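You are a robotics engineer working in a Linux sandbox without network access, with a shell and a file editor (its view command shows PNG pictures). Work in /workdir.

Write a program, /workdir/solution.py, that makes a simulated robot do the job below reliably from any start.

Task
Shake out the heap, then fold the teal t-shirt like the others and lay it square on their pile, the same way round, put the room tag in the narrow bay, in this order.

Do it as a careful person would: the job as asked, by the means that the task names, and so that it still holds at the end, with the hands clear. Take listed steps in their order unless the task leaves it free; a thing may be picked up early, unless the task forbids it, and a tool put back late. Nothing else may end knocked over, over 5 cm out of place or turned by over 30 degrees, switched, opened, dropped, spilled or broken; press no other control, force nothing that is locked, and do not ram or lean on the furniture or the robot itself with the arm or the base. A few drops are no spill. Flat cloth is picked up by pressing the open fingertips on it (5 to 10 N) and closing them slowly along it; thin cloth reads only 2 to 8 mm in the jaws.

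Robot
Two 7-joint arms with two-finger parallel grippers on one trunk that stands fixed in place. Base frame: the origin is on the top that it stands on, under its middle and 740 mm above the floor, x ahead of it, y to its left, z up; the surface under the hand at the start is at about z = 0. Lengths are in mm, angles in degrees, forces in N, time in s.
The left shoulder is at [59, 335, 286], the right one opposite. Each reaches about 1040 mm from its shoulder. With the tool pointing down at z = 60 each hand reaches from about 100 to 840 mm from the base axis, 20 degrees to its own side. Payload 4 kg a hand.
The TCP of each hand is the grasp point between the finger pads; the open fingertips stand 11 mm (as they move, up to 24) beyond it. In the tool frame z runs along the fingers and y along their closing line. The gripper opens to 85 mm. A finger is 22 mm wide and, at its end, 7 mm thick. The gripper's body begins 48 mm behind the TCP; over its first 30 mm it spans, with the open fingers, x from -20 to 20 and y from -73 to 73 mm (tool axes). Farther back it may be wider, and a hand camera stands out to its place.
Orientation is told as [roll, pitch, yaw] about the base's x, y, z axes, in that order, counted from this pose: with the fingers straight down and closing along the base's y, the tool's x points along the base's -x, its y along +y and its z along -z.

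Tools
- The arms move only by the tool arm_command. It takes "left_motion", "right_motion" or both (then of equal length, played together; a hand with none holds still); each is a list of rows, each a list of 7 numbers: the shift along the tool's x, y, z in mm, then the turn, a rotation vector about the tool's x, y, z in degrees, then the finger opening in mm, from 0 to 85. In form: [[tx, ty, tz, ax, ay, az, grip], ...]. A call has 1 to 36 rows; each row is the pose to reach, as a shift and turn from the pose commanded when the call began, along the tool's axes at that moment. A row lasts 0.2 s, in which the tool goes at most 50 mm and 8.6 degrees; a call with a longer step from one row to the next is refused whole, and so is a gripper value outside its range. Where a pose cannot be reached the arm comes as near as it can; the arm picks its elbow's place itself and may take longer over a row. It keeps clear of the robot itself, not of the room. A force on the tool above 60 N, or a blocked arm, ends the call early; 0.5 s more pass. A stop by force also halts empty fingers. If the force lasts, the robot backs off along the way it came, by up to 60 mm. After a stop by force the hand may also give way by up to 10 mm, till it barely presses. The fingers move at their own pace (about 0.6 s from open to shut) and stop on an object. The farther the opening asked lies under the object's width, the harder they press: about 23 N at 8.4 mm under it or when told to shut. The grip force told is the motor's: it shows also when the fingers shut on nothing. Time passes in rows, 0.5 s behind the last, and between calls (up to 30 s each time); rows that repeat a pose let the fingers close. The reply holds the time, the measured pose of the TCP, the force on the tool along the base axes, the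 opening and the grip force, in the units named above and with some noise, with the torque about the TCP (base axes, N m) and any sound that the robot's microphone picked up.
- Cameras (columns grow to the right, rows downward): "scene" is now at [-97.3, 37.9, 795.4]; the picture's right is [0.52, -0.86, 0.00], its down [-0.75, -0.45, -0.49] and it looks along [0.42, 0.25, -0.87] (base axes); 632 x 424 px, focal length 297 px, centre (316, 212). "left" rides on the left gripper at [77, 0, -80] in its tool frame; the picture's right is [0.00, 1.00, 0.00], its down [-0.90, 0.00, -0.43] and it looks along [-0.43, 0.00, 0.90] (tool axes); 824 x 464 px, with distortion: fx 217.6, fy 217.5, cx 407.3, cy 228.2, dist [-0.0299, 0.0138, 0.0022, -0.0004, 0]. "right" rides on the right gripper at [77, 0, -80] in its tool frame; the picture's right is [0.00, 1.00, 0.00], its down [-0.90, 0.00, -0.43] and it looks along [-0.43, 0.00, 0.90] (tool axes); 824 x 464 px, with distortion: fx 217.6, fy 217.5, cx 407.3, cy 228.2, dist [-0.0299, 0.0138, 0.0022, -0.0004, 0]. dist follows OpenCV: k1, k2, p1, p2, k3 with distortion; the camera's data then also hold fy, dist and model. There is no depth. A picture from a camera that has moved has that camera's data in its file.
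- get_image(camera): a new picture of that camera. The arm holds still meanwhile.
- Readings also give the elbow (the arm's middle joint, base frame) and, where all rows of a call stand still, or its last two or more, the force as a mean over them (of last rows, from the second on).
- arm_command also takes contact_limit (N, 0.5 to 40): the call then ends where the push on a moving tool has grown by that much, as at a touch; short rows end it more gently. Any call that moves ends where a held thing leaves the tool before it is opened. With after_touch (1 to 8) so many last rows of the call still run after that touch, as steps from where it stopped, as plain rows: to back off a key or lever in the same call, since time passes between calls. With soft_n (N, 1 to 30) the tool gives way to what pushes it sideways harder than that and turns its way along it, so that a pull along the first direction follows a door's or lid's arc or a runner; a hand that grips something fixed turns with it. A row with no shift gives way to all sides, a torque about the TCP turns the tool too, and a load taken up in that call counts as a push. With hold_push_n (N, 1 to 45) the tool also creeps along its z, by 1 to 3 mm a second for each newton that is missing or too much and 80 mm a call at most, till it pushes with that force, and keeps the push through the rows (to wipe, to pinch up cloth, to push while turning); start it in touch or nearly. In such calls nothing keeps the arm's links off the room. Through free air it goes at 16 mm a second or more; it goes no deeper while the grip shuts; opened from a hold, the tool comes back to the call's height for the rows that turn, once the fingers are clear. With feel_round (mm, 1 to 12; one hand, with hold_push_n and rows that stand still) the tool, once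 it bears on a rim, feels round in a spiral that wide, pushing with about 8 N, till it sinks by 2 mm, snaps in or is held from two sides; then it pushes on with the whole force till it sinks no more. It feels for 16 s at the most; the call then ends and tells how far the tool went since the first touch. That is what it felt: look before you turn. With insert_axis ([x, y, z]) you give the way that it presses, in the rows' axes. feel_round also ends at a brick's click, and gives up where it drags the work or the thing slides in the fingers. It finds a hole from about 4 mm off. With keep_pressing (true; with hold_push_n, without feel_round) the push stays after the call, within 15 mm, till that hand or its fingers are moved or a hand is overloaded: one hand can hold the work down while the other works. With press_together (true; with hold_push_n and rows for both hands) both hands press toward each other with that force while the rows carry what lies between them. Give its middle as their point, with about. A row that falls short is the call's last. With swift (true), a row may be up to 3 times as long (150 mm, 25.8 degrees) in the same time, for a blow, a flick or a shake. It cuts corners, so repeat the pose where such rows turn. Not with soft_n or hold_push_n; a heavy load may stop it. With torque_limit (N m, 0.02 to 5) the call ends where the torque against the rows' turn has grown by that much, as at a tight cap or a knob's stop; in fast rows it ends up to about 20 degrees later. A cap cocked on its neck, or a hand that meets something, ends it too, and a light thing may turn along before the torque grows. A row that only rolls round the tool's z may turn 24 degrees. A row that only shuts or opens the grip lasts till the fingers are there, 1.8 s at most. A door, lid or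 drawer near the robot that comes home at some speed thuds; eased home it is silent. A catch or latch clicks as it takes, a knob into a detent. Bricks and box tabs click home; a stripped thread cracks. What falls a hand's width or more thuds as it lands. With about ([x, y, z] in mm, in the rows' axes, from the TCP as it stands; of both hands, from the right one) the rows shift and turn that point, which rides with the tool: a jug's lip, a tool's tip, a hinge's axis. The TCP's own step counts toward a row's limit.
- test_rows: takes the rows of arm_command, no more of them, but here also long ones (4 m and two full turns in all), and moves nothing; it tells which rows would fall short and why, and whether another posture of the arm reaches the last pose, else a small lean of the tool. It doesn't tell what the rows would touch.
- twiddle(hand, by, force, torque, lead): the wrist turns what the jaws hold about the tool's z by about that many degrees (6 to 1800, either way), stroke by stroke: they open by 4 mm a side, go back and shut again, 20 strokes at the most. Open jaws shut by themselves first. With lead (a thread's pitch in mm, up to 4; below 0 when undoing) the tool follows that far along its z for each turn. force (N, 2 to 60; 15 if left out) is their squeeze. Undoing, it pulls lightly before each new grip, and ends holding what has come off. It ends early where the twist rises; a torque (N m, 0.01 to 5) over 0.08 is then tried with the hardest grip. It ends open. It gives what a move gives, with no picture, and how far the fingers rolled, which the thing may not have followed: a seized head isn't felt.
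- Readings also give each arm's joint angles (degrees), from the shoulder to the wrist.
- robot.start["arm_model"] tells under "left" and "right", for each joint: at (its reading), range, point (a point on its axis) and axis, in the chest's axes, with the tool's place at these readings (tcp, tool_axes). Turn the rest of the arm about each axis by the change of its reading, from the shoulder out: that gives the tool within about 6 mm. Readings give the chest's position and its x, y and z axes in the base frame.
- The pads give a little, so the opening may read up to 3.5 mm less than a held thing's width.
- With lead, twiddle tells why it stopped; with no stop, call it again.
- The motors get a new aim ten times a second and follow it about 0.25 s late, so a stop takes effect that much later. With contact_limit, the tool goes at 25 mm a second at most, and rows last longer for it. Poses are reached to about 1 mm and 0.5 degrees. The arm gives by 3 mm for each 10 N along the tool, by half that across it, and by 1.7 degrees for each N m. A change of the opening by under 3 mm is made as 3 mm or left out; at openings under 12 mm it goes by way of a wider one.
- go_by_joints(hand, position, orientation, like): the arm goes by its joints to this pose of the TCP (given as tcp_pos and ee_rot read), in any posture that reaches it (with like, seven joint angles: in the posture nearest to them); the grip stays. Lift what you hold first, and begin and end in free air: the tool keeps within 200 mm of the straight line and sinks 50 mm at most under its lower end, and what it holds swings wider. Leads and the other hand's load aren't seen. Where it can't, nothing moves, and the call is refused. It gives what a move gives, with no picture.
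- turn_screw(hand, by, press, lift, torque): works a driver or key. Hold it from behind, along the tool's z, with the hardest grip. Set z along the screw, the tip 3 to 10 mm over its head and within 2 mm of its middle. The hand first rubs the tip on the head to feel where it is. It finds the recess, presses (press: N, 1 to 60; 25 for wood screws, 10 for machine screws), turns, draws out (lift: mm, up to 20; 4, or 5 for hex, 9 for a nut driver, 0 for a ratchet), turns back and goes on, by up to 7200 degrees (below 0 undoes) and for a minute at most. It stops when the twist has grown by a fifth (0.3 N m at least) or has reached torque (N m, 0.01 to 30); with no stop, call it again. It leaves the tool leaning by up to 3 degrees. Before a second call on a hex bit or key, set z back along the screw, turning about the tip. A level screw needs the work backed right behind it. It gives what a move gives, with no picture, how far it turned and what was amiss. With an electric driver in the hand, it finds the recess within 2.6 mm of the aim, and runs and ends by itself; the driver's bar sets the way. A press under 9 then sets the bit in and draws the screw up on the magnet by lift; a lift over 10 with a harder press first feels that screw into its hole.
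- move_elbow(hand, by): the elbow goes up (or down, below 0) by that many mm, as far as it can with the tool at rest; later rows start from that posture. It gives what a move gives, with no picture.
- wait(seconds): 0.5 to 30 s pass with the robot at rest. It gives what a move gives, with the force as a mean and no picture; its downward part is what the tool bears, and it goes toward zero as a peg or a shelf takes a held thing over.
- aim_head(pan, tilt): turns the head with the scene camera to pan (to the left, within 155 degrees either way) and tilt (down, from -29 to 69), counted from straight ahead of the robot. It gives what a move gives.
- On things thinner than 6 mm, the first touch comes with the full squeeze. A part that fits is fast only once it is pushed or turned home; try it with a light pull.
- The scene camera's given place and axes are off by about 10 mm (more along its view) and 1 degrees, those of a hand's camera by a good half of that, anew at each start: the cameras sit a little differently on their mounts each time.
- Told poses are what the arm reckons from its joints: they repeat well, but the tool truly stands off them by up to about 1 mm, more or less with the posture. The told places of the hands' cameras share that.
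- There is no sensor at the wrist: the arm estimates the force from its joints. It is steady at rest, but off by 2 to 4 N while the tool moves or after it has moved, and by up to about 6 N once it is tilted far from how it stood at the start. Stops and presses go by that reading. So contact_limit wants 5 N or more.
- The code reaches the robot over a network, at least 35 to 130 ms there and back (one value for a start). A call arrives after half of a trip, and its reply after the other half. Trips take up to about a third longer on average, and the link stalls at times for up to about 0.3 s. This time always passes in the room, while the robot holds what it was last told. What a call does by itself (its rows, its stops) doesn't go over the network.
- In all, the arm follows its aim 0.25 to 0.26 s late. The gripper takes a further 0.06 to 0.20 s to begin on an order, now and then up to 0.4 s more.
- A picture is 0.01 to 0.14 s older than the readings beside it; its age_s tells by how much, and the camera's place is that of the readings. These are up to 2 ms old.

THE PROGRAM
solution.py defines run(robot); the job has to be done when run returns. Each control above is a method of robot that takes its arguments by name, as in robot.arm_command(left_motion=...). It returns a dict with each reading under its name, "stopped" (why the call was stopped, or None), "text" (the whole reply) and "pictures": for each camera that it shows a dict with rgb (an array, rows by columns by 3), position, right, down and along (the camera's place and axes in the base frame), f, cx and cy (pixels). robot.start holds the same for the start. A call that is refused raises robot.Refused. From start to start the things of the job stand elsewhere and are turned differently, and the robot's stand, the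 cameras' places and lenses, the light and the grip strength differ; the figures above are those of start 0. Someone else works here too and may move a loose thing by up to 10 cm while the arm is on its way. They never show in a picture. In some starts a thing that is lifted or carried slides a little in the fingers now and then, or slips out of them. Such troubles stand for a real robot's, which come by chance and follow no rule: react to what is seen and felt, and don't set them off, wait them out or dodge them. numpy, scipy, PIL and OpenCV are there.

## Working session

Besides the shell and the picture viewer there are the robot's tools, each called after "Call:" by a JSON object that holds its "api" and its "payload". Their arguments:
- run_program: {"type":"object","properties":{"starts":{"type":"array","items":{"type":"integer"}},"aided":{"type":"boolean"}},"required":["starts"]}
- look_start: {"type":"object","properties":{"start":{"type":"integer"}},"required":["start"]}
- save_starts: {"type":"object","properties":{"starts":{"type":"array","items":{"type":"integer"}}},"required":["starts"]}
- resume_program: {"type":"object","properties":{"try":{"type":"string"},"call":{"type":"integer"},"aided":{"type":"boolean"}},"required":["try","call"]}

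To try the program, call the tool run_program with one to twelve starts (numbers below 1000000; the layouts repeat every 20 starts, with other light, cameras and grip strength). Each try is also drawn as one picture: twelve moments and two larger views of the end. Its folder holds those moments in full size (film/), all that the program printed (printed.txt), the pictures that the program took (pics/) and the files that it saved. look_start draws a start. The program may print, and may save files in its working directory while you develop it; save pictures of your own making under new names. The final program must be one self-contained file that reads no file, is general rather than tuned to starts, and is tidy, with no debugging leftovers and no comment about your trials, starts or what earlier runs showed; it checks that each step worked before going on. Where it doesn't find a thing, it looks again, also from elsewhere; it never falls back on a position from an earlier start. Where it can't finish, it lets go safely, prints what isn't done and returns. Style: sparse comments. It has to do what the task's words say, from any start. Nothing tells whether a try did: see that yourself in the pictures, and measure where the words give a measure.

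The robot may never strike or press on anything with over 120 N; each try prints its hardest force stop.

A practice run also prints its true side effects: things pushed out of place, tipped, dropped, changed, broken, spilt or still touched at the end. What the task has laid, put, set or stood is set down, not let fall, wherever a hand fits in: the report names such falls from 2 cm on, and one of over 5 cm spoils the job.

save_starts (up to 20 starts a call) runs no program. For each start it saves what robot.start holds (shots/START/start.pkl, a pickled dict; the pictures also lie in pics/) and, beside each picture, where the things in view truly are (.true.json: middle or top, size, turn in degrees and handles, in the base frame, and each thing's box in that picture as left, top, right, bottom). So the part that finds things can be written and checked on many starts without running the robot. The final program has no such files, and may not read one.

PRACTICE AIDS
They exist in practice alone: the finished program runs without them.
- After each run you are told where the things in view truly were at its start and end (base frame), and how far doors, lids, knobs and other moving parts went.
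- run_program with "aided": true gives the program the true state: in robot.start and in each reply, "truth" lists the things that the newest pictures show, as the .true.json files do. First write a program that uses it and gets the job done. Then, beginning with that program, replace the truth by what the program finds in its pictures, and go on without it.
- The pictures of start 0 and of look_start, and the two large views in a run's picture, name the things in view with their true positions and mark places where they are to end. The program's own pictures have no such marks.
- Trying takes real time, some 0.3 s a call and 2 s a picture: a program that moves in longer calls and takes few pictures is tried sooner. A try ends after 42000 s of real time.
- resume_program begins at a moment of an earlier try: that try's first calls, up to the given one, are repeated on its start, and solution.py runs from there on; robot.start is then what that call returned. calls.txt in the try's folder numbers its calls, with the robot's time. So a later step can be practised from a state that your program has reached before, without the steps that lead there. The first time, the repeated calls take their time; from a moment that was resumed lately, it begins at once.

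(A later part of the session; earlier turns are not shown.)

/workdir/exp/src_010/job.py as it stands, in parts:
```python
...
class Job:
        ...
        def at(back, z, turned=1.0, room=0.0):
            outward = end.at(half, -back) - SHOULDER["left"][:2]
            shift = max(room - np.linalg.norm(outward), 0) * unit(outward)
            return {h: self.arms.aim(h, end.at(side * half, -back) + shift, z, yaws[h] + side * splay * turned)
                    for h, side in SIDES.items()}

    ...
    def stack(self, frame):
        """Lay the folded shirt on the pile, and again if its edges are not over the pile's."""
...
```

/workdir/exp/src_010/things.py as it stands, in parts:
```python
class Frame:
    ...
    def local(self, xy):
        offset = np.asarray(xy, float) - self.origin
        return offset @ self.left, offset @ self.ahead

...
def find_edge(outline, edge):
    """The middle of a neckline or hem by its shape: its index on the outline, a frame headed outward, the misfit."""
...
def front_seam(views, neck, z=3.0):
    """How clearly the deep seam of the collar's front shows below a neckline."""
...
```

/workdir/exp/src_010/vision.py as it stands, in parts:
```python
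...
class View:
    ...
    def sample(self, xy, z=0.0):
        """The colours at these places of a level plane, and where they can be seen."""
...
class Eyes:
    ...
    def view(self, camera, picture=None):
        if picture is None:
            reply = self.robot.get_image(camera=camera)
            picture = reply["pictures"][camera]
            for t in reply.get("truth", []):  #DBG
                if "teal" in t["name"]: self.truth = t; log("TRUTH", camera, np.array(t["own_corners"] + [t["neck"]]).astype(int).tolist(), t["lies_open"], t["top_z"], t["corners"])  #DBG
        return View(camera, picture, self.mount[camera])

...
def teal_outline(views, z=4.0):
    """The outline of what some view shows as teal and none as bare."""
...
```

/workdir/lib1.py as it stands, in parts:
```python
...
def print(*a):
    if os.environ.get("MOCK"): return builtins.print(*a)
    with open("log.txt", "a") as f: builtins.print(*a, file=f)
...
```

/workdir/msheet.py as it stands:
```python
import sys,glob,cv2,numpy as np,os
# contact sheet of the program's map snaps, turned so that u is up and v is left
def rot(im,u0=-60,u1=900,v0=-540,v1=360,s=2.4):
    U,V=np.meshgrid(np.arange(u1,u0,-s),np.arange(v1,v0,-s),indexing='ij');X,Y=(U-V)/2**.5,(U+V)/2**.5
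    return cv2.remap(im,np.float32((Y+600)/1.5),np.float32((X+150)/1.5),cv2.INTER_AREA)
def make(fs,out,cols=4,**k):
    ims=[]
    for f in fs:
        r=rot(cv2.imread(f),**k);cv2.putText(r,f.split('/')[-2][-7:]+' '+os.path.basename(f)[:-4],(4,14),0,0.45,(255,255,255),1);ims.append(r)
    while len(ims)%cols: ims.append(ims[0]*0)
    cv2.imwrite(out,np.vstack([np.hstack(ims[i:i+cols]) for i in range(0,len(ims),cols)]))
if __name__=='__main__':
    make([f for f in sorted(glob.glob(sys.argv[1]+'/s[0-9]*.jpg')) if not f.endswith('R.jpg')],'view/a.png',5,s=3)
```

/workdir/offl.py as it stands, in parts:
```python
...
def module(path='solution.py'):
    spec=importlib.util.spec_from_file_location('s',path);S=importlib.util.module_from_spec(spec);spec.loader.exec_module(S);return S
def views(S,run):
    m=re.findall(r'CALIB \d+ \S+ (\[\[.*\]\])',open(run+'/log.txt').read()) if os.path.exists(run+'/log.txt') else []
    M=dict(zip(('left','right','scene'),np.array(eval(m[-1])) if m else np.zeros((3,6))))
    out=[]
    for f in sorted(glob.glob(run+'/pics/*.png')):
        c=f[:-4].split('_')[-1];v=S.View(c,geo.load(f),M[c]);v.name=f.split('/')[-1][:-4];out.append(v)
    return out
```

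Call:
{"api": "run_program", "payload": {"starts": [0,5,14,3,6,12], "aided": true}}

```text
start 0: the program ran to its end; ended at 238 s after 118 calls; force stops 0; side effects: none; picture: runs/010_start0/film.png
truly, at the start (base frame, mm): teal t-shirt middle [423.0, 682.0, 32.0], its own corners (two of the hem, then the upper outer ends) [[364.0, 628.0, 1.0], [415.0, 680.0, 1.0], [523.0, 636.0, 1.0], [331.0, 707.0, 1.0]], the middle of its top edge [502.0, 717.0, 5.0], 20% lying open; room tag middle [129.0, -157.0, 9.0], turned 73.0 degrees; narrow bay top [671.0, 315.0, 6.0], turned 40.0 degrees; folded yellow t-shirt middle [574.0, 433.0, 37.0], turned 41.0 degrees; folded red t-shirt middle [570.0, 440.0, 16.0], turned 40.0 degrees; washing tray middle [589.0, 411.0, 9.0], turned 40.0 degrees; red tape gun middle [267.0, 827.0, 29.0], turned 45.0 degrees
truly, at the end (base frame, mm): teal t-shirt middle [420.0, 185.0, 8.0], its own corners (two of the hem, then the upper outer ends) [[588.0, 202.0, 11.0], [612.0, 126.0, -59.0], [316.0, -26.0, 6.0], [371.0, 367.0, 20.0]], the middle of its top edge [256.0, 226.0, 4.0], 62% lying open; room tag middle [643.0, 293.0, 15.0], turned 42.0 degrees; narrow bay top [676.0, 322.0, 6.0], turned 42.0 degrees; folded yellow t-shirt middle [576.0, 437.0, 37.0], turned 42.0 degrees; folded red t-shirt middle [572.0, 443.0, 16.0], turned 41.0 degrees; washing tray middle [592.0, 416.0, 9.0], turned 42.0 degrees
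Not done: the shirt does not come to lie open
Not done: a finger came down on the tag

start 5: the program ran to its end; ended at 244 s after 121 calls; force stops 0; side effects: none; picture: runs/010_start5/film.png
truly, at the start (base frame, mm): teal t-shirt middle [465.0, 664.0, 32.0], its own corners (two of the hem, then the upper outer ends) [[415.0, 603.0, 1.0], [458.0, 661.0, 1.0], [572.0, 634.0, 1.0], [371.0, 675.0, 1.0]], the middle of its top edge [538.0, 711.0, 5.0], 21% lying open; room tag middle [131.0, -194.0, 9.0], turned 46.0 degrees; narrow bay top [703.0, 272.0, 6.0], turned 42.0 degrees; folded yellow t-shirt middle [603.0, 387.0, 37.0], turned 42.0 degrees; folded red t-shirt middle [599.0, 393.0, 16.0], turned 41.0 degrees; washing tray middle [619.0, 366.0, 9.0], turned 42.0 degrees
truly, at the end (base frame, mm): teal t-shirt middle [474.0, 170.0, 12.0], its own corners (two of the hem, then the upper outer ends) [[505.0, 91.0, 17.0], [518.0, -21.0, -2.0], [644.0, 87.0, -13.0], [382.0, 334.0, 16.0]], the middle of its top edge [418.0, 159.0, 22.0], 36% lying open; room tag middle [677.0, 247.0, 15.0], turned 43.0 degrees; narrow bay top [708.0, 277.0, 6.0], turned 43.0 degrees; folded yellow t-shirt middle [605.0, 390.0, 37.0], turned 44.0 degrees; folded red t-shirt middle [600.0, 396.0, 16.0], turned 42.0 degrees; washing tray middle [621.0, 370.0, 9.0], turned 43.0 degrees
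Not done: the shirt does not come to lie open
Not done: the load slipped out of the fingers

start 14: the program ran to its end; ended at 329 s after 151 calls; force stops 0; side effects: none; picture: runs/010_start14/film.png
truly, at the start (base frame, mm): teal t-shirt middle [472.0, 527.0, 32.0], its own corners (two of the hem, then the upper outer ends) [[428.0, 461.0, 1.0], [466.0, 524.0, 1.0], [581.0, 507.0, 1.0], [378.0, 529.0, 1.0]], the middle of its top edge [541.0, 580.0, 5.0], 20% lying open; room tag middle [160.0, -325.0, 9.0], turned 39.0 degrees; narrow bay top [690.0, 161.0, 6.0], turned 51.0 degrees; red tape gun middle [303.0, 650.0, 29.0], turned 45.0 degrees; folded yellow t-shirt middle [572.0, 258.0, 37.0], turned 52.0 degrees; folded red t-shirt middle [560.0, 260.0, 16.0], turned 51.0 degrees; washing tray middle [591.0, 240.0, 9.0], turned 51.0 degrees
truly, at the end (base frame, mm): teal t-shirt middle [340.0, 42.0, 12.0], its own corners (two of the hem, then the upper outer ends) [[315.0, 87.0, 1.0], [291.0, 246.0, 11.0], [113.0, 11.0, 1.0], [581.0, -39.0, 1.0]], the middle of its top edge [338.0, -122.0, 2.0], 59% lying open; room tag middle [160.0, -325.0, 9.0], turned 39.0 degrees; narrow bay top [690.0, 161.0, 6.0], turned 51.0 degrees; folded yellow t-shirt middle [572.0, 258.0, 37.0], turned 52.0 degrees; folded red t-shirt middle [560.0, 260.0, 16.0], turned 51.0 degrees; washing tray middle [591.0, 240.0, 9.0], turned 51.0 degrees
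Not done: the shirt does not come to lie open
Not done: the tag is not where it was
Not done: the tag is not where it was
Not done: the tag is not where it was

start 3: the program ran to its end; ended at 216 s after 97 calls; force stops 0; side effects: none; picture: runs/010_start3/film.png
truly, at the start (base frame, mm): teal t-shirt middle [510.0, 636.0, 32.0], its own corners (two of the hem, then the upper outer ends) [[448.0, 587.0, 1.0], [503.0, 635.0, 1.0], [607.0, 582.0, 1.0], [422.0, 668.0, 1.0]], the middle of its top edge [592.0, 665.0, 5.0], 21% lying open; room tag middle [167.0, -228.0, 9.0], turned 25.0 degrees; narrow bay top [720.0, 234.0, 6.0], turned 41.0 degrees; folded yellow t-shirt middle [621.0, 351.0, 37.0], turned 42.0 degrees; folded red t-shirt middle [617.0, 357.0, 16.0], turned 41.0 degrees; washing tray middle [636.0, 329.0, 9.0], turned 41.0 degrees; red tape gun middle [338.0, 756.0, 29.0], turned 45.0 degrees
truly, at the end (base frame, mm): teal t-shirt middle [382.0, 36.0, 5.0], its own corners (two of the hem, then the upper outer ends) [[648.0, 84.0, 5.0], [434.0, 293.0, 7.0], [196.0, 83.0, 1.0], [425.0, -148.0, 1.0]], the middle of its top edge [248.0, -103.0, 2.0], 92% lying open; room tag middle [686.0, 205.0, 15.0], turned 42.0 degrees; narrow bay top [720.0, 234.0, 6.0], turned 41.0 degrees; folded yellow t-shirt middle [621.0, 351.0, 37.0], turned 42.0 degrees; folded red t-shirt middle [617.0, 357.0, 16.0], turned 41.0 degrees; washing tray middle [636.0, 329.0, 9.0], turned 41.0 degrees
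Not done: the shirt does not come to lie open

start 6: the program ran to its end; ended at 232 s after 107 calls; force stops 0; side effects: none; picture: runs/010_start6/film.png
truly, at the start (base frame, mm): teal t-shirt middle [536.0, 598.0, 32.0], its own corners (two of the hem, then the upper outer ends) [[500.0, 527.0, 1.0], [529.0, 594.0, 1.0], [646.0, 590.0, 1.0], [442.0, 589.0, 1.0]], the middle of its top edge [598.0, 659.0, 5.0], 21% lying open; room tag middle [228.0, -285.0, 9.0], turned 51.0 degrees; narrow bay top [757.0, 221.0, 6.0], turned 40.0 degrees; red tape gun middle [373.0, 720.0, 29.0], turned 45.0 degrees; folded yellow t-shirt middle [659.0, 339.0, 37.0], turned 41.0 degrees; folded red t-shirt middle [656.0, 346.0, 16.0], turned 40.0 degrees
truly, at the end (base frame, mm): teal t-shirt middle [422.0, 93.0, 26.0], its own corners (two of the hem, then the upper outer ends) [[316.0, 134.0, 2.0], [448.0, 84.0, 49.0], [470.0, 110.0, 41.0], [471.0, 46.0, 7.0]], the middle of its top edge [361.0, 129.0, 12.0], 16% lying open; room tag middle [724.0, 193.0, 15.0], turned 41.0 degrees; narrow bay top [757.0, 221.0, 6.0], turned 40.0 degrees; folded yellow t-shirt middle [659.0, 339.0, 37.0], turned 41.0 degrees; folded red t-shirt middle [656.0, 346.0, 16.0], turned 40.0 degrees; washing tray middle [675.0, 317.0, 9.0], turned 40.0 degrees
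Not done: the shirt's far tip is out of sight

start 12: the program ran to its end; ended at 220 s after 109 calls; force stops 0; side effects: none; picture: runs/010_start12/film.png
truly, at the start (base frame, mm): teal t-shirt middle [532.0, 620.0, 32.0], its own corners (two of the hem, then the upper outer ends) [[475.0, 565.0, 1.0], [525.0, 618.0, 1.0], [634.0, 577.0, 1.0], [440.0, 643.0, 1.0]], the middle of its top edge [610.0, 657.0, 5.0], 21% lying open; room tag middle [220.0, -271.0, 9.0], turned 58.0 degrees; narrow bay top [753.0, 194.0, 6.0], turned 35.0 degrees; red tape gun middle [373.0, 720.0, 29.0], turned 45.0 degrees; folded yellow t-shirt middle [667.0, 320.0, 37.0], turned 36.0 degrees; folded red t-shirt middle [666.0, 329.0, 16.0], turned 34.0 degrees; washing tray middle [680.0, 297.0, 9.0], turned 35.0 degrees
truly, at the end (base frame, mm): teal t-shirt middle [412.0, -1.0, 4.0], its own corners (two of the hem, then the upper outer ends) [[673.0, 48.0, 5.0], [458.0, 261.0, 10.0], [220.0, 59.0, 1.0], [445.0, -197.0, 1.0]], the middle of its top edge [272.0, -137.0, 2.0], 93% lying open; room tag middle [220.0, -271.0, 9.0], turned 58.0 degrees; narrow bay top [753.0, 194.0, 6.0], turned 35.0 degrees; folded yellow t-shirt middle [667.0, 320.0, 37.0], turned 36.0 degrees; folded red t-shirt middle [666.0, 329.0, 16.0], turned 34.0 degrees; washing tray middle [680.0, 297.0, 9.0], turned 35.0 degrees
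Not done: the shirt does not come to lie open
Not done: the tag is not where it was
Not done: the tag is not where it was
Not done: the tag is not where it was
```

```bash
cd /workdir; for n in 0 5 14 3 6 12; do echo "=== $n"; grep -E 'PLACE|COLLAR|HEM|SEAM|OPEN|SETBACK|TEXT|TAG' runs/010_start$n/log.txt | cut -c1-170; done
```

```text
=== 0
[34] PLACE trunk 324 tray 594 top 552.0
[994] COLLAR 6.12 6.19
[994] SEAM None
[994] HEM 3.15 10.43
[1270] COLLAR 4.56 5.27
[1270] SEAM None
[1270] HEM 5.61 10.49
[1371] COLLAR 4.41 5.02
[1371] SEAM None
[1371] HEM 5.03 10.4
[1673] COLLAR 3.4 4.9
[1673] SEAM None
[1673] HEM 2.29 15.64
[1979] COLLAR 1.71 4.8
[1980] SEAM 0.45108134
[2639] SETBACK the shirt does not come to lie open
[2689] TAG (array([ 128.9, -156.3]), 73, 73, 32)
[2693] TAG (array([ 128.5, -156.8]), 73, 72, 32)
TEXT stopped in row 1 (left hand): the force on the tool changed by as much as was asked; the commanded pose now lies on the row's line, as far along as the tool got | t:
[2701] SETBACK a finger came down on the tag
[2737] TAG (array([137.3, -90.2]), 72, 73, 31)
[2740] TAG (array([137.1, -90.7]), 72, 73, 31)
[2800] TAG IN BAY (array([44.,  1.]), 0)
=== 5
[30] PLACE trunk 378 tray 583 top 541.0
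[996] COLLAR 5.87 6.08
[996] SEAM None
[996] HEM 2.5 19.67
[1251] COLLAR 3.24 5.59
[1251] SEAM None
[1251] HEM 5.93 18.0
[1535] COLLAR 2.91 5.1
[1535] SEAM None
[1535] HEM 3.09 18.7
[1818] COLLAR 2.11 4.82
[1818] SEAM None
[1818] HEM 1.76 17.89
[2108] COLLAR 2.64 5.04
[2109] SEAM 0.1274143
[2834] SETBACK the shirt does not come to lie open
[2877] TAG (array([ 130.9, -195.4]), 45, 72, 31)
[2880] TAG (array([ 130.9, -195.4]), 45, 72, 31)
TEXT stopped in row 5 (left hand): the held thing left the tool; the commanded pose is now the measured one | t: 212.3 | left joints allow a turn about the tool's z of: [
[2893] SETBACK the load slipped out of the fingers
[2920] TAG (array([ 196.9, -133.9]), 45, 72, 31)
[2924] TAG (array([ 196.3, -134.2]), 44, 71, 30)
[2974] TAG IN BAY (array([45., -0.]), 0)
=== 14
[34] PLACE trunk 472 tray 464 top 422.0
[1009] COLLAR 5.88 6.14
[1009] SEAM None
[1009] HEM 2.89 16.46
[1261] COLLAR 3.08 4.46
[1261] SEAM None
[1261] HEM 12.42 17.26
[2017] COLLAR 5.55 5.74
[2017] SEAM None
[2017] HEM 15.23 18.79
[2640] COLLAR 2.32 5.8
[2641] SEAM 0.34693494
[3146] COLLAR 5.05 5.29
[3146] SEAM None
[3146] HEM 29.29 29.58
[3603] SETBACK the shirt does not come to lie open
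[3625] TAG (array([ 160.3, -323.4]), 39, 71, 30)
[3629] TAG None
[3629] SETBACK the tag is not where it was
[3653] TAG (array([ 160.6, -323.3]), 38, 71, 30)
[3657] TAG None
[3657] SETBACK the tag is not where it was
[3684] TAG (array([ 160.7, -323.5]), 38, 72, 30)
[3688] TAG None
[3688] SETBACK the tag is not where it was
=== 3
[35] PLACE trunk 424 tray 571 top 510.0
[994] COLLAR 5.97 6.12
[994] SEAM None
[994] HEM 2.52 14.99
[1266] COLLAR 3.05 5.67
[1266] SEAM None
[1266] HEM 4.68 18.33
[1543] COLLAR 3.45 4.27
[1543] SEAM None
[1543] HEM 2.26 18.57
[1854] COLLAR 3.12 4.57
[1854] SEAM None
[1854] HEM 2.47 18.65
[2142] COLLAR 2.69 4.54
[2143] SEAM None
[2143] HEM 2.36 18.7
[2395] SETBACK the shirt does not come to lie open
[2433] TAG (array([ 165.4, -226.5]), 25, 73, 31)
[2437] TAG (array([ 165.6, -226.4]), 23, 72, 31)
TEXT stopped in row 1 (left hand): the force on the tool changed by as much as was asked; the commanded pose now lies on the row's line, as far along as the tool got | t:
[2499] TAG IN BAY (array([46., -1.]), 0)
=== 6
[31] PLACE trunk 480 tray 584 top 500.0
[1006] COLLAR 4.8 5.56
[1006] SEAM None
[1006] HEM 13.2 17.92
[1755] COLLAR 5.86 6.22
[1755] SEAM None
[1755] HEM 18.49 19.95
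[2698] COLLAR 5.94 6.68
[2698] SEAM None
[2698] HEM 36.72 42.72
[3081] SETBACK the shirt's far tip is out of sight
[3399] TAG (array([ 228.4, -283. ]), 49, 73, 31)
[3403] TAG (array([ 228.1, -282.6]), 50, 73, 31)
TEXT stopped in row 1 (left hand): the force on the tool changed by as much as was asked; the commanded pose now lies on the row's line, as far along as the tool got | t:
[3447] TAG IN BAY (array([45.,  0.]), 0)
=== 12
[33] PLACE trunk 477 tray 567 top 500.0
[993] COLLAR 4.73 5.8
[993] SEAM None
[993] HEM 5.49 16.16
[1240] COLLAR 3.09 4.92
[1240] SEAM None
[1240] HEM 2.92 17.02
[1521] COLLAR 2.91 4.8
[1521] SEAM None
[1521] HEM 3.1 17.76
[1820] COLLAR 2.1 4.9
[1820] SEAM None
[1820] HEM 3.35 17.7
[2104] COLLAR 2.82 5.01
[2104] SEAM None
[2104] HEM 3.3 19.07
[2339] SETBACK the shirt does not come to lie open
[2372] TAG (array([ 221. , -272.9]), 58, 72, 31)
[2375] TAG None
[2375] SETBACK the tag is not where it was
[2404] TAG (array([ 220.4, -272.9]), 58, 73, 32)
[2408] TAG None
[2408] SETBACK the tag is not where it was
[2438] TAG (array([ 220., -273.]), 58, 72, 31)
[2442] TAG None
[2442] SETBACK the tag is not where it was
```

```bash
cd /workdir && python - <<'E'
import msheet,glob
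fs=[]
for n in (3,12,14):
    fs+=sorted(glob.glob(f'runs/010_start{n}/s[0-9]*.jpg'))[:12]
    print(n,len(glob.glob(f'runs/010_start{n}/s[0-9]*.jpg')))
msheet.make(fs,'view/a.png',7,s=3.6)
E
```

```text
3 7
12 7
14 15
```

View /workdir/view/a.png

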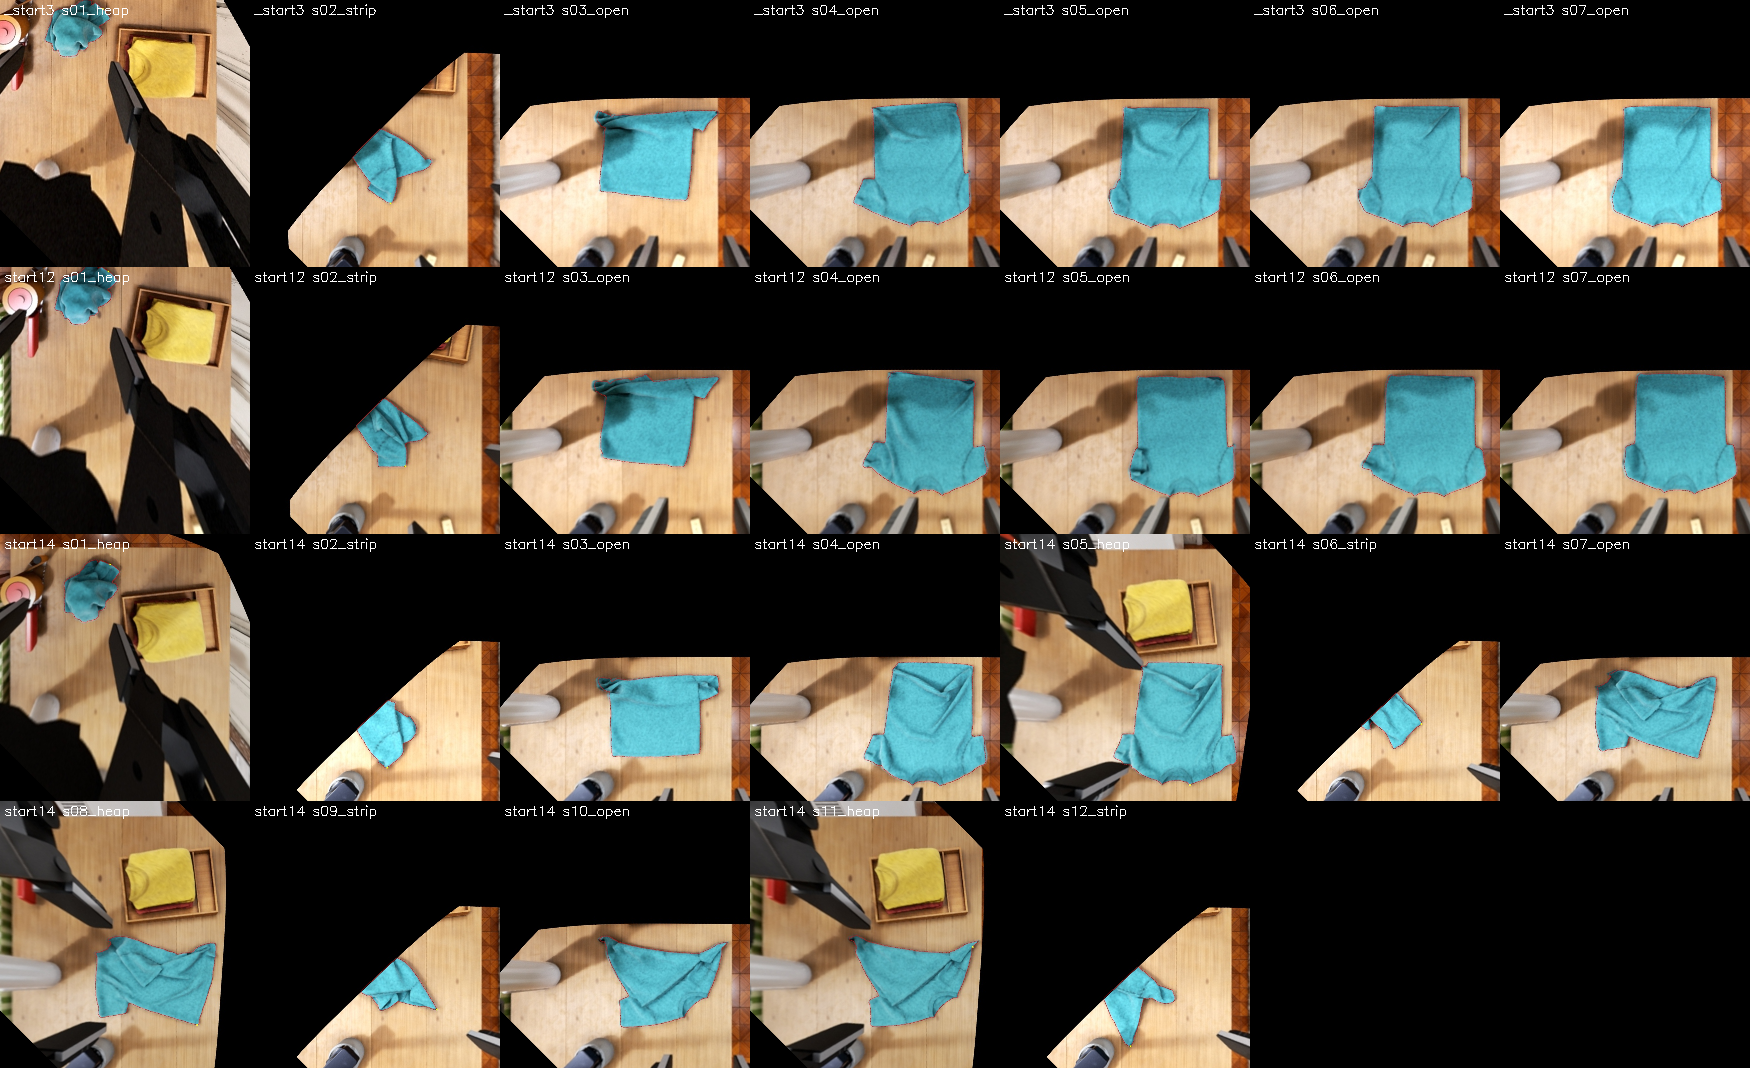

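```bash
cd /workdir && python - <<'E'
import msheet,glob
fs=[]
for n in (0,5,6):
    f=sorted(glob.glob(f'runs/010_start{n}/s[0-9]*.jpg'))
    print(n,len(f)); fs+=f
msheet.make(fs,'view/a.png',8,s=4.0)
E
cat offl.py; ls runs/010_start3/pics | head -80 | tr '\n' ' '
```

```text
0 9
5 9
6 10
"""Offline access to a run's pictures as calibrated views."""
import os,re,glob,numpy as np,geo,importlib.util
os.environ.setdefault('MOCK','/tmp')
def module(path='solution.py'):
    spec=importlib.util.spec_from_file_location('s',path);S=importlib.util.module_from_spec(spec);spec.loader.exec_module(S);return S
def views(S,run):
    m=re.findall(r'CALIB \d+ \S+ (\[\[.*\]\])',open(run+'/log.txt').read()) if os.path.exists(run+'/log.txt') else []
    M=dict(zip(('left','right','scene'),np.array(eval(m[-1])) if m else np.zeros((3,6))))
    out=[]
    for f in sorted(glob.glob(run+'/pics/*.png')):
        c=f[:-4].split('_')[-1];v=S.View(c,geo.load(f),M[c]);v.name=f.split('/')[-1][:-4];out.append(v)
    return out
000_left.json 000_left.png 000_right.json 000_right.png 000_scene.json 000_scene.png 002_left.json 002_left.png 003_right.json 003_right.png 005_left.json 005_left.png 006_right.json 006_right.png 009_left.json 009_left.png 010_right.json 010_right.png 014_left.json 014_left.png 024_right.json 024_right.png 035_left.json 035_left.png 036_right.json 036_right.png 047_left.json 047_left.png 048_right.json 048_right.png 061_left.json 061_left.png 062_right.json 062_right.png 074_left.json 074_left.png 075_right.json 075_right.png 087_left.json 087_left.png 088_right.json 088_right.png 101_left.json 101_left.png 102_scene.json 102_scene.png 106_left.json 106_left.png 108_left.json 108_left.png 114_left.json 114_left.png 121_left.json 121_left.png 
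```

View /workdir/view/a.png

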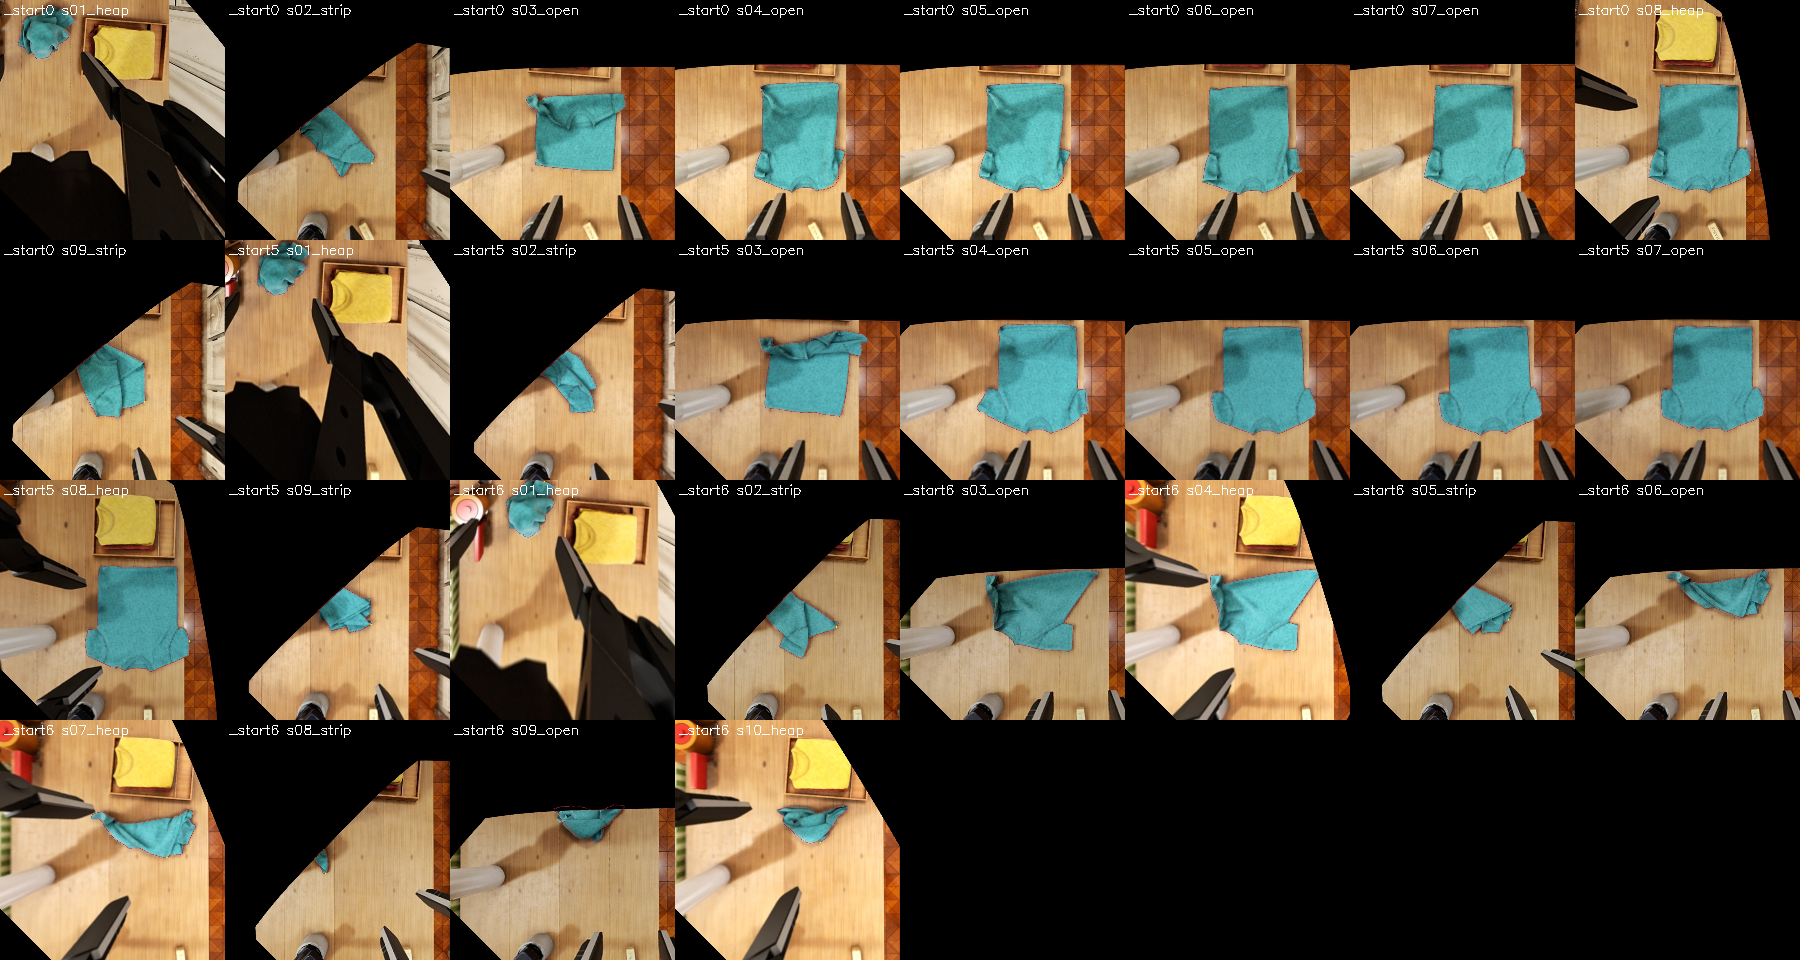

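```bash
cd /workdir && cat > t5.py <<'E'
import offl,cv2,numpy as np,sys,glob,pickle,io,contextlib
S=offl.module()
S.log=lambda *a:None
def surveys(run):
    V=offl.views(S,run);out=[]
    for a,b in zip(V,V[1:]):
        if a.camera=='left' and b.camera=='right' and int(b.name[:3])==int(a.name[:3])+1 and int(a.name[:3])>12: out.append((a,b))
    return out
def crop(view,neck,z=3,x=130,y0=-110,y1=40,s=0.8):
    X,Y=np.meshgrid(np.arange(x,-x,-s),np.arange(y1,y0,-s))
    rgb,seen=view.sample(neck.at(X,Y),z);rgb=rgb.copy();rgb[~seen]//=2
    return rgb
if __name__=='__main__':
    ims=[]
    for run in sys.argv[1:]:
        for a,b in surveys('runs/'+run):
            o=S.teal_outline([a,b]);i,neck,m=S.find_edge(o,S.NECKLINE)
            if m>3.6: continue
            seam=[S.front_seam([v],neck) for v in (a,b)]
            im=np.hstack([crop(a,neck),crop(b,neck)])[:,:,::-1].copy()
            x,y=neck.local(o)
            for p in zip((130-x)/.8,(40-y)/.8):
                if 0<p[0]<325: cv2.circle(im,tuple(np.int32(p).tolist()),0,(0,0,255))
            cv2.putText(im,'%s %s m%.2f %s'%(run,a.name,m,[s and round(float(s),2) for s in seam]),(3,12),0,.45,(255,255,255));ims.append(im)
    while len(ims)%3: ims.append(ims[0]*0)
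    cv2.imwrite('view/a.png',np.vstack([np.hstack(ims[i:i+3]) for i in range(0,len(ims),3)]))
E
python t5.py 010_start0 010_start5 010_start3 010_start12 010_start14
```

```text
(no output)
```

View /workdir/view/a.png

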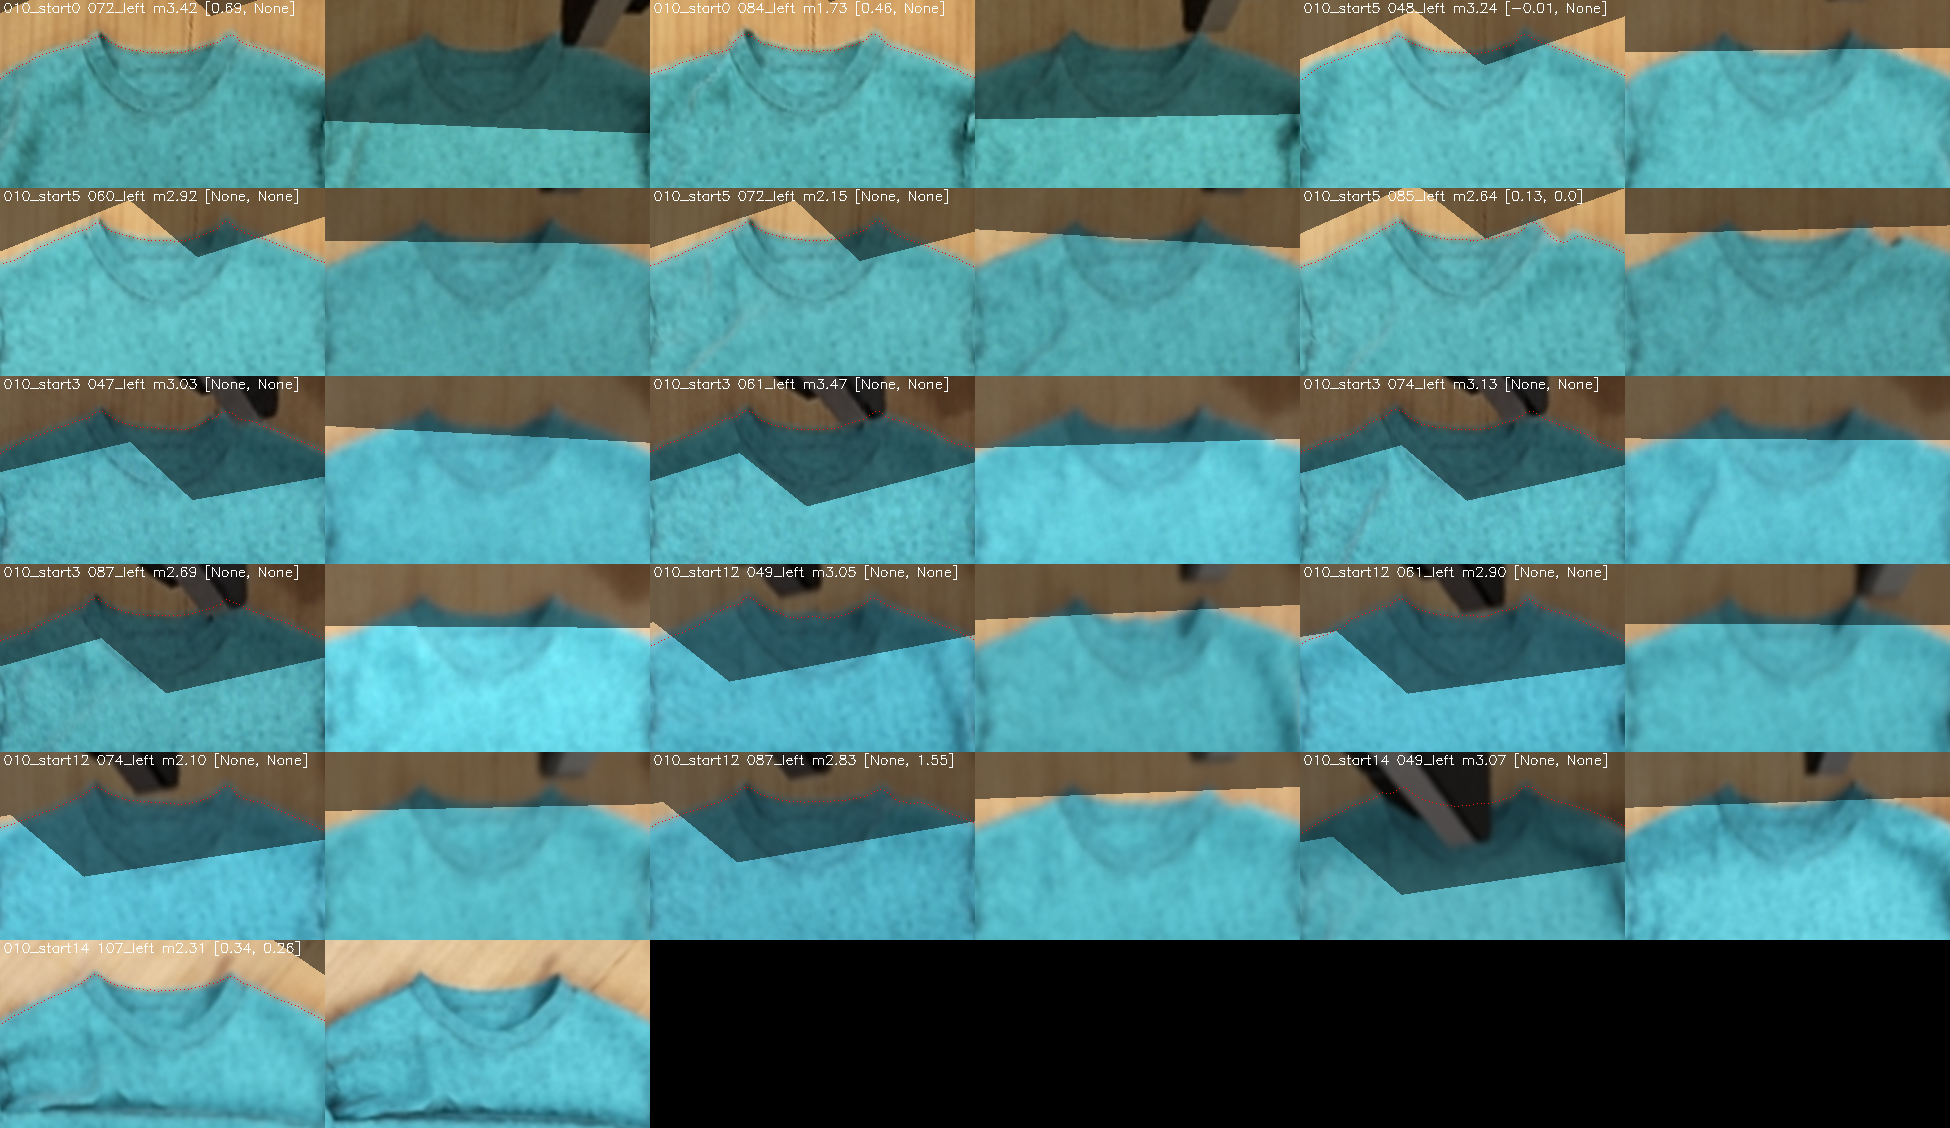

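```bash
cd /workdir && grep -E 'MOVE|TRUTH' runs/010_start6/log.txt | sed -n 22,62p | sed -e 's/ F \[[^]]*\]//g; s/ q\[[^]]*\]//g' -e "s/{'swift': True}/sw/" | cut -c1-200
```

```text
[719] MOVE 8 {'hold_push_n': 7} t=43.6 miss 3 r [441, 40, 2, -78, 0, 0] w 4.0 
[874] MOVE 19 sw t=49.9 miss 5 l [134, 99, 307, -198, -8, 24] w 4.4 r [418, -176, 301, -44, -2, -1] w 4.0 
[953] MOVE 14  t=53.3 miss 2 l [374, 347, 6, -198, 0, 0] w 4.4 r [657, 74, 4, -44, 2, 1] w 4.0 
[996] MOVE 5  t=56.0 miss 2 l [374, 347, 67, -198, 0, 0] w 50.0 r [656, 72, 66, -44, 2, 1] w 50.0 
[1003] MOVE 6 sw t=59.2 miss 2 l [338, 135, 345, -134, -10, 7] w 85.2 r [465, -52, 345, -134, 0, 0] w 49.6 
[1004] TRUTH left [[682, 71, 9], [400, 98, 2], [377, 340, 10], [374, -67, 6], [243, 158, 2]] 0.64 37.0 [[384.0, -73.0, 5.0], [682.0, 71.0, 9.0], [359.0, 374.0, 12.0], [238.0, 102.0, 4.0]]
[1006] TRUTH right [[682, 71, 9], [400, 98, 2], [377, 340, 10], [374, -67, 6], [243, 158, 2]] 0.64 37.0 [[384.0, -73.0, 5.0], [682.0, 71.0, 9.0], [359.0, 374.0, 12.0], [238.0, 102.0, 4.0]]
[1012] MOVE 7 sw t=62.6 miss 1 r [329, -561, 290, -90, -6, 5] w 50.0 
[1017] MOVE 6 sw t=64.5 miss 1 l [435, 128, 269, -208, 0, 0] w 85.2 
[1018] TRUTH left [[682, 71, 9], [400, 98, 2], [377, 340, 10], [374, -67, 6], [243, 158, 2]] 0.64 37.0 [[384.0, -73.0, 5.0], [682.0, 71.0, 9.0], [359.0, 374.0, 12.0], [238.0, 102.0, 4.0]]
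[1024] MOVE 6 sw t=67.0 miss 1 l [381, -54, 89, -108, 0, 0] w 50.4 
[1048] MOVE 3  t=70.4 miss 1 l [380, -55, 4, -108, 0, 0] w 50.8 
[1085] MOVE 8 {'hold_push_n': 7} t=72.6 miss 2 l [404, -63, 2, -108, 0, 0] w 4.4 
[1175] MOVE 23 sw t=78.1 miss 7 l [348, -57, 469, -109, 4, -6] w 4.0 
[1256] MOVE 14 sw t=82.3 miss 4 l [340, 434, 29, -109, 0, 0] w 4.0 
[1314] MOVE 8 sw t=85.7 miss 3 r [348, 30, 250, -89, 0, 0] w 50.0 
[1318] TRUTH right [[290, 142, 13], [422, 70, 2], [392, 53, 5], [336, 422, 42], [324, 239, 19]] 0.32 45.0 [[480.0, 83.0, 18.0], [351.0, 460.0, 31.0], [321.0, 437.0, 19.0], [371.0, 42.0, 13.0]]
[1352] MOVE 2 sw t=87.6 miss 3 r [430, 65, 89, -76, 0, 0] w 40.0 
[1373] MOVE 3  t=88.7 miss 1 r [431, 61, 5, -76, 0, 0] w 40.0 
[1430] MOVE 8 {'hold_push_n': 7} t=91.0 miss 2 r [452, 70, 4, -76, 0, 0] w 4.0 
[1572] MOVE 19 sw t=97.1 miss 5 l [143, 91, 307, -154, -8, 23] w 4.0 r [409, -166, 301, -44, -2, -1] w 3.6 
[1663] MOVE 14  t=100.5 miss 4 l [383, 337, 6, -154, 0, 0] w 4.0 r [648, 83, 8, -44, 1, 1] w 3.6 
[1741] MOVE 5  t=104.4 miss 4 l [382, 338, 66, -154, 0, 0] w 50.0 r [647, 82, 67, -44, 2, 1] w 50.4 
[1748] MOVE 6 sw t=106.8 miss 1 l [336, 133, 344, -134, -10, 7] w 85.2 r [465, -52, 346, -134, 0, 0] w 50.4 
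[1754] TRUTH left [[470, 31, 11], [638, 90, 11], [629, 48, 10], [374, 351, 20], [429, 127, 21]] 0.3 46.0 [[520.0, -1.0, 13.0], [667.0, 94.0, 11.0], [382.0, 355.0, 14.0], [369.0, 342.0, 16.0]]
[1755] TRUTH right [[470, 31, 11], [638, 90, 11], [629, 48, 10], [374, 351, 20], [429, 127, 21]] 0.3 46.0 [[520.0, -1.0, 13.0], [667.0, 94.0, 11.0], [382.0, 355.0, 14.0], [369.0, 342.0, 16.0]]
[1764] MOVE 7 sw t=112.6 miss 2 r [332, -561, 291, -90, -6, 5] w 50.4 
[1771] MOVE 5 sw t=115.2 miss 2 l [517, 132, 272, -204, 0, 0] w 85.2 
[1777] TRUTH left [[470, 31, 11], [638, 90, 11], [629, 48, 10], [374, 351, 20], [429, 127, 21]] 0.3 46.0 [[520.0, -1.0, 13.0], [667.0, 94.0, 11.0], [382.0, 355.0, 14.0], [369.0, 342.0, 16.0]]
[1781] MOVE 4 sw t=118.8 miss 1 l [474, 44, 89, -129, 0, 0] w 50.0 
[1794] MOVE 3  t=119.9 miss 1 l [471, 43, 3, -130, 0, 0] w 50.0 
[1843] MOVE 8 {'hold_push_n': 7} t=122.1 miss 2 l [494, 26, 4, -129, 1, 0] w 6.4 
[2003] MOVE 23 sw t=127.5 miss 5 l [349, -57, 472, -129, 4, -6] w 6.4 
[2100] MOVE 14 sw t=131.8 miss 5 l [341, 434, 29, -129, 0, 0] w 6.4 
[2183] MOVE 8 sw t=135.2 miss 3 r [346, 29, 251, -89, 0, 0] w 50.4 
[2186] TRUTH right [[333, 422, 49], [445, 319, 5], [432, 349, 27], [236, 173, 3], [310, 410, 15]] 0.25 57.0 [[490.0, 353.0, 18.0], [382.0, 474.0, 28.0], [226.0, 180.0, 2.0], [236.0, 173.0, 3.0]]
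[2234] MOVE 3 sw t=137.4 miss 2 r [237, 188, 91, -113, 0, 0] w 40.4 
[2262] MOVE 3  t=138.5 miss 1 r [238, 187, 4, -113, 0, 0] w 40.4 
[2316] MOVE 8 {'hold_push_n': 7} t=140.7 miss 4 r [255, 182, 1, -112, 0, 0] w 3.2 
[2462] MOVE 19 sw t=146.8 miss 4 l [183, 51, 305, -174, -7, 14] w 5.2 r [370, -128, 303, -44, -5, -4] w 3.2 
[2587] MOVE 14  t=151.0 miss 7 l [426, 300, 12, -174, 0, 0] w 5.2 r [608, 120, 6, -44, 0, 0] w 3.2 
```

```bash
cd /workdir && python - <<'E'
import t5,cv2,numpy as np,offl
S=t5.S
V=offl.views(S,'runs/010_start6');print([v.name for v in V])
ims=[]
for v in V[9:19]:
    if v.camera=='scene': continue
    U,W=np.meshgrid(np.arange(620,-20,-1.5),np.arange(60,-520,-1.5),indexing='ij')
    rgb,_=v.sample(np.stack([(U-W)/2**.5,(U+W)/2**.5],-1),4);im=rgb[:,:,::-1].copy();cv2.putText(im,v.name,(3,14),0,.5,(255,255,255));ims.append(im)
while len(ims)%5: ims.append(ims[0]*0)
cv2.imwrite('view/a.png',np.vstack([np.hstack(ims[i:i+5]) for i in range(0,len(ims),5)]))
E
```

```text
['000_left', '000_right', '000_scene', '002_left', '003_right', '005_left', '006_right', '009_left', '010_right', '014_left', '024_right', '035_left', '036_right', '040_left', '051_right', '063_left', '064_right', '069_left', '079_right', '089_left', '090_right', '094_left', '103_right', '113_left', '114_scene', '118_left', '120_left', '126_left', '133_left']
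```

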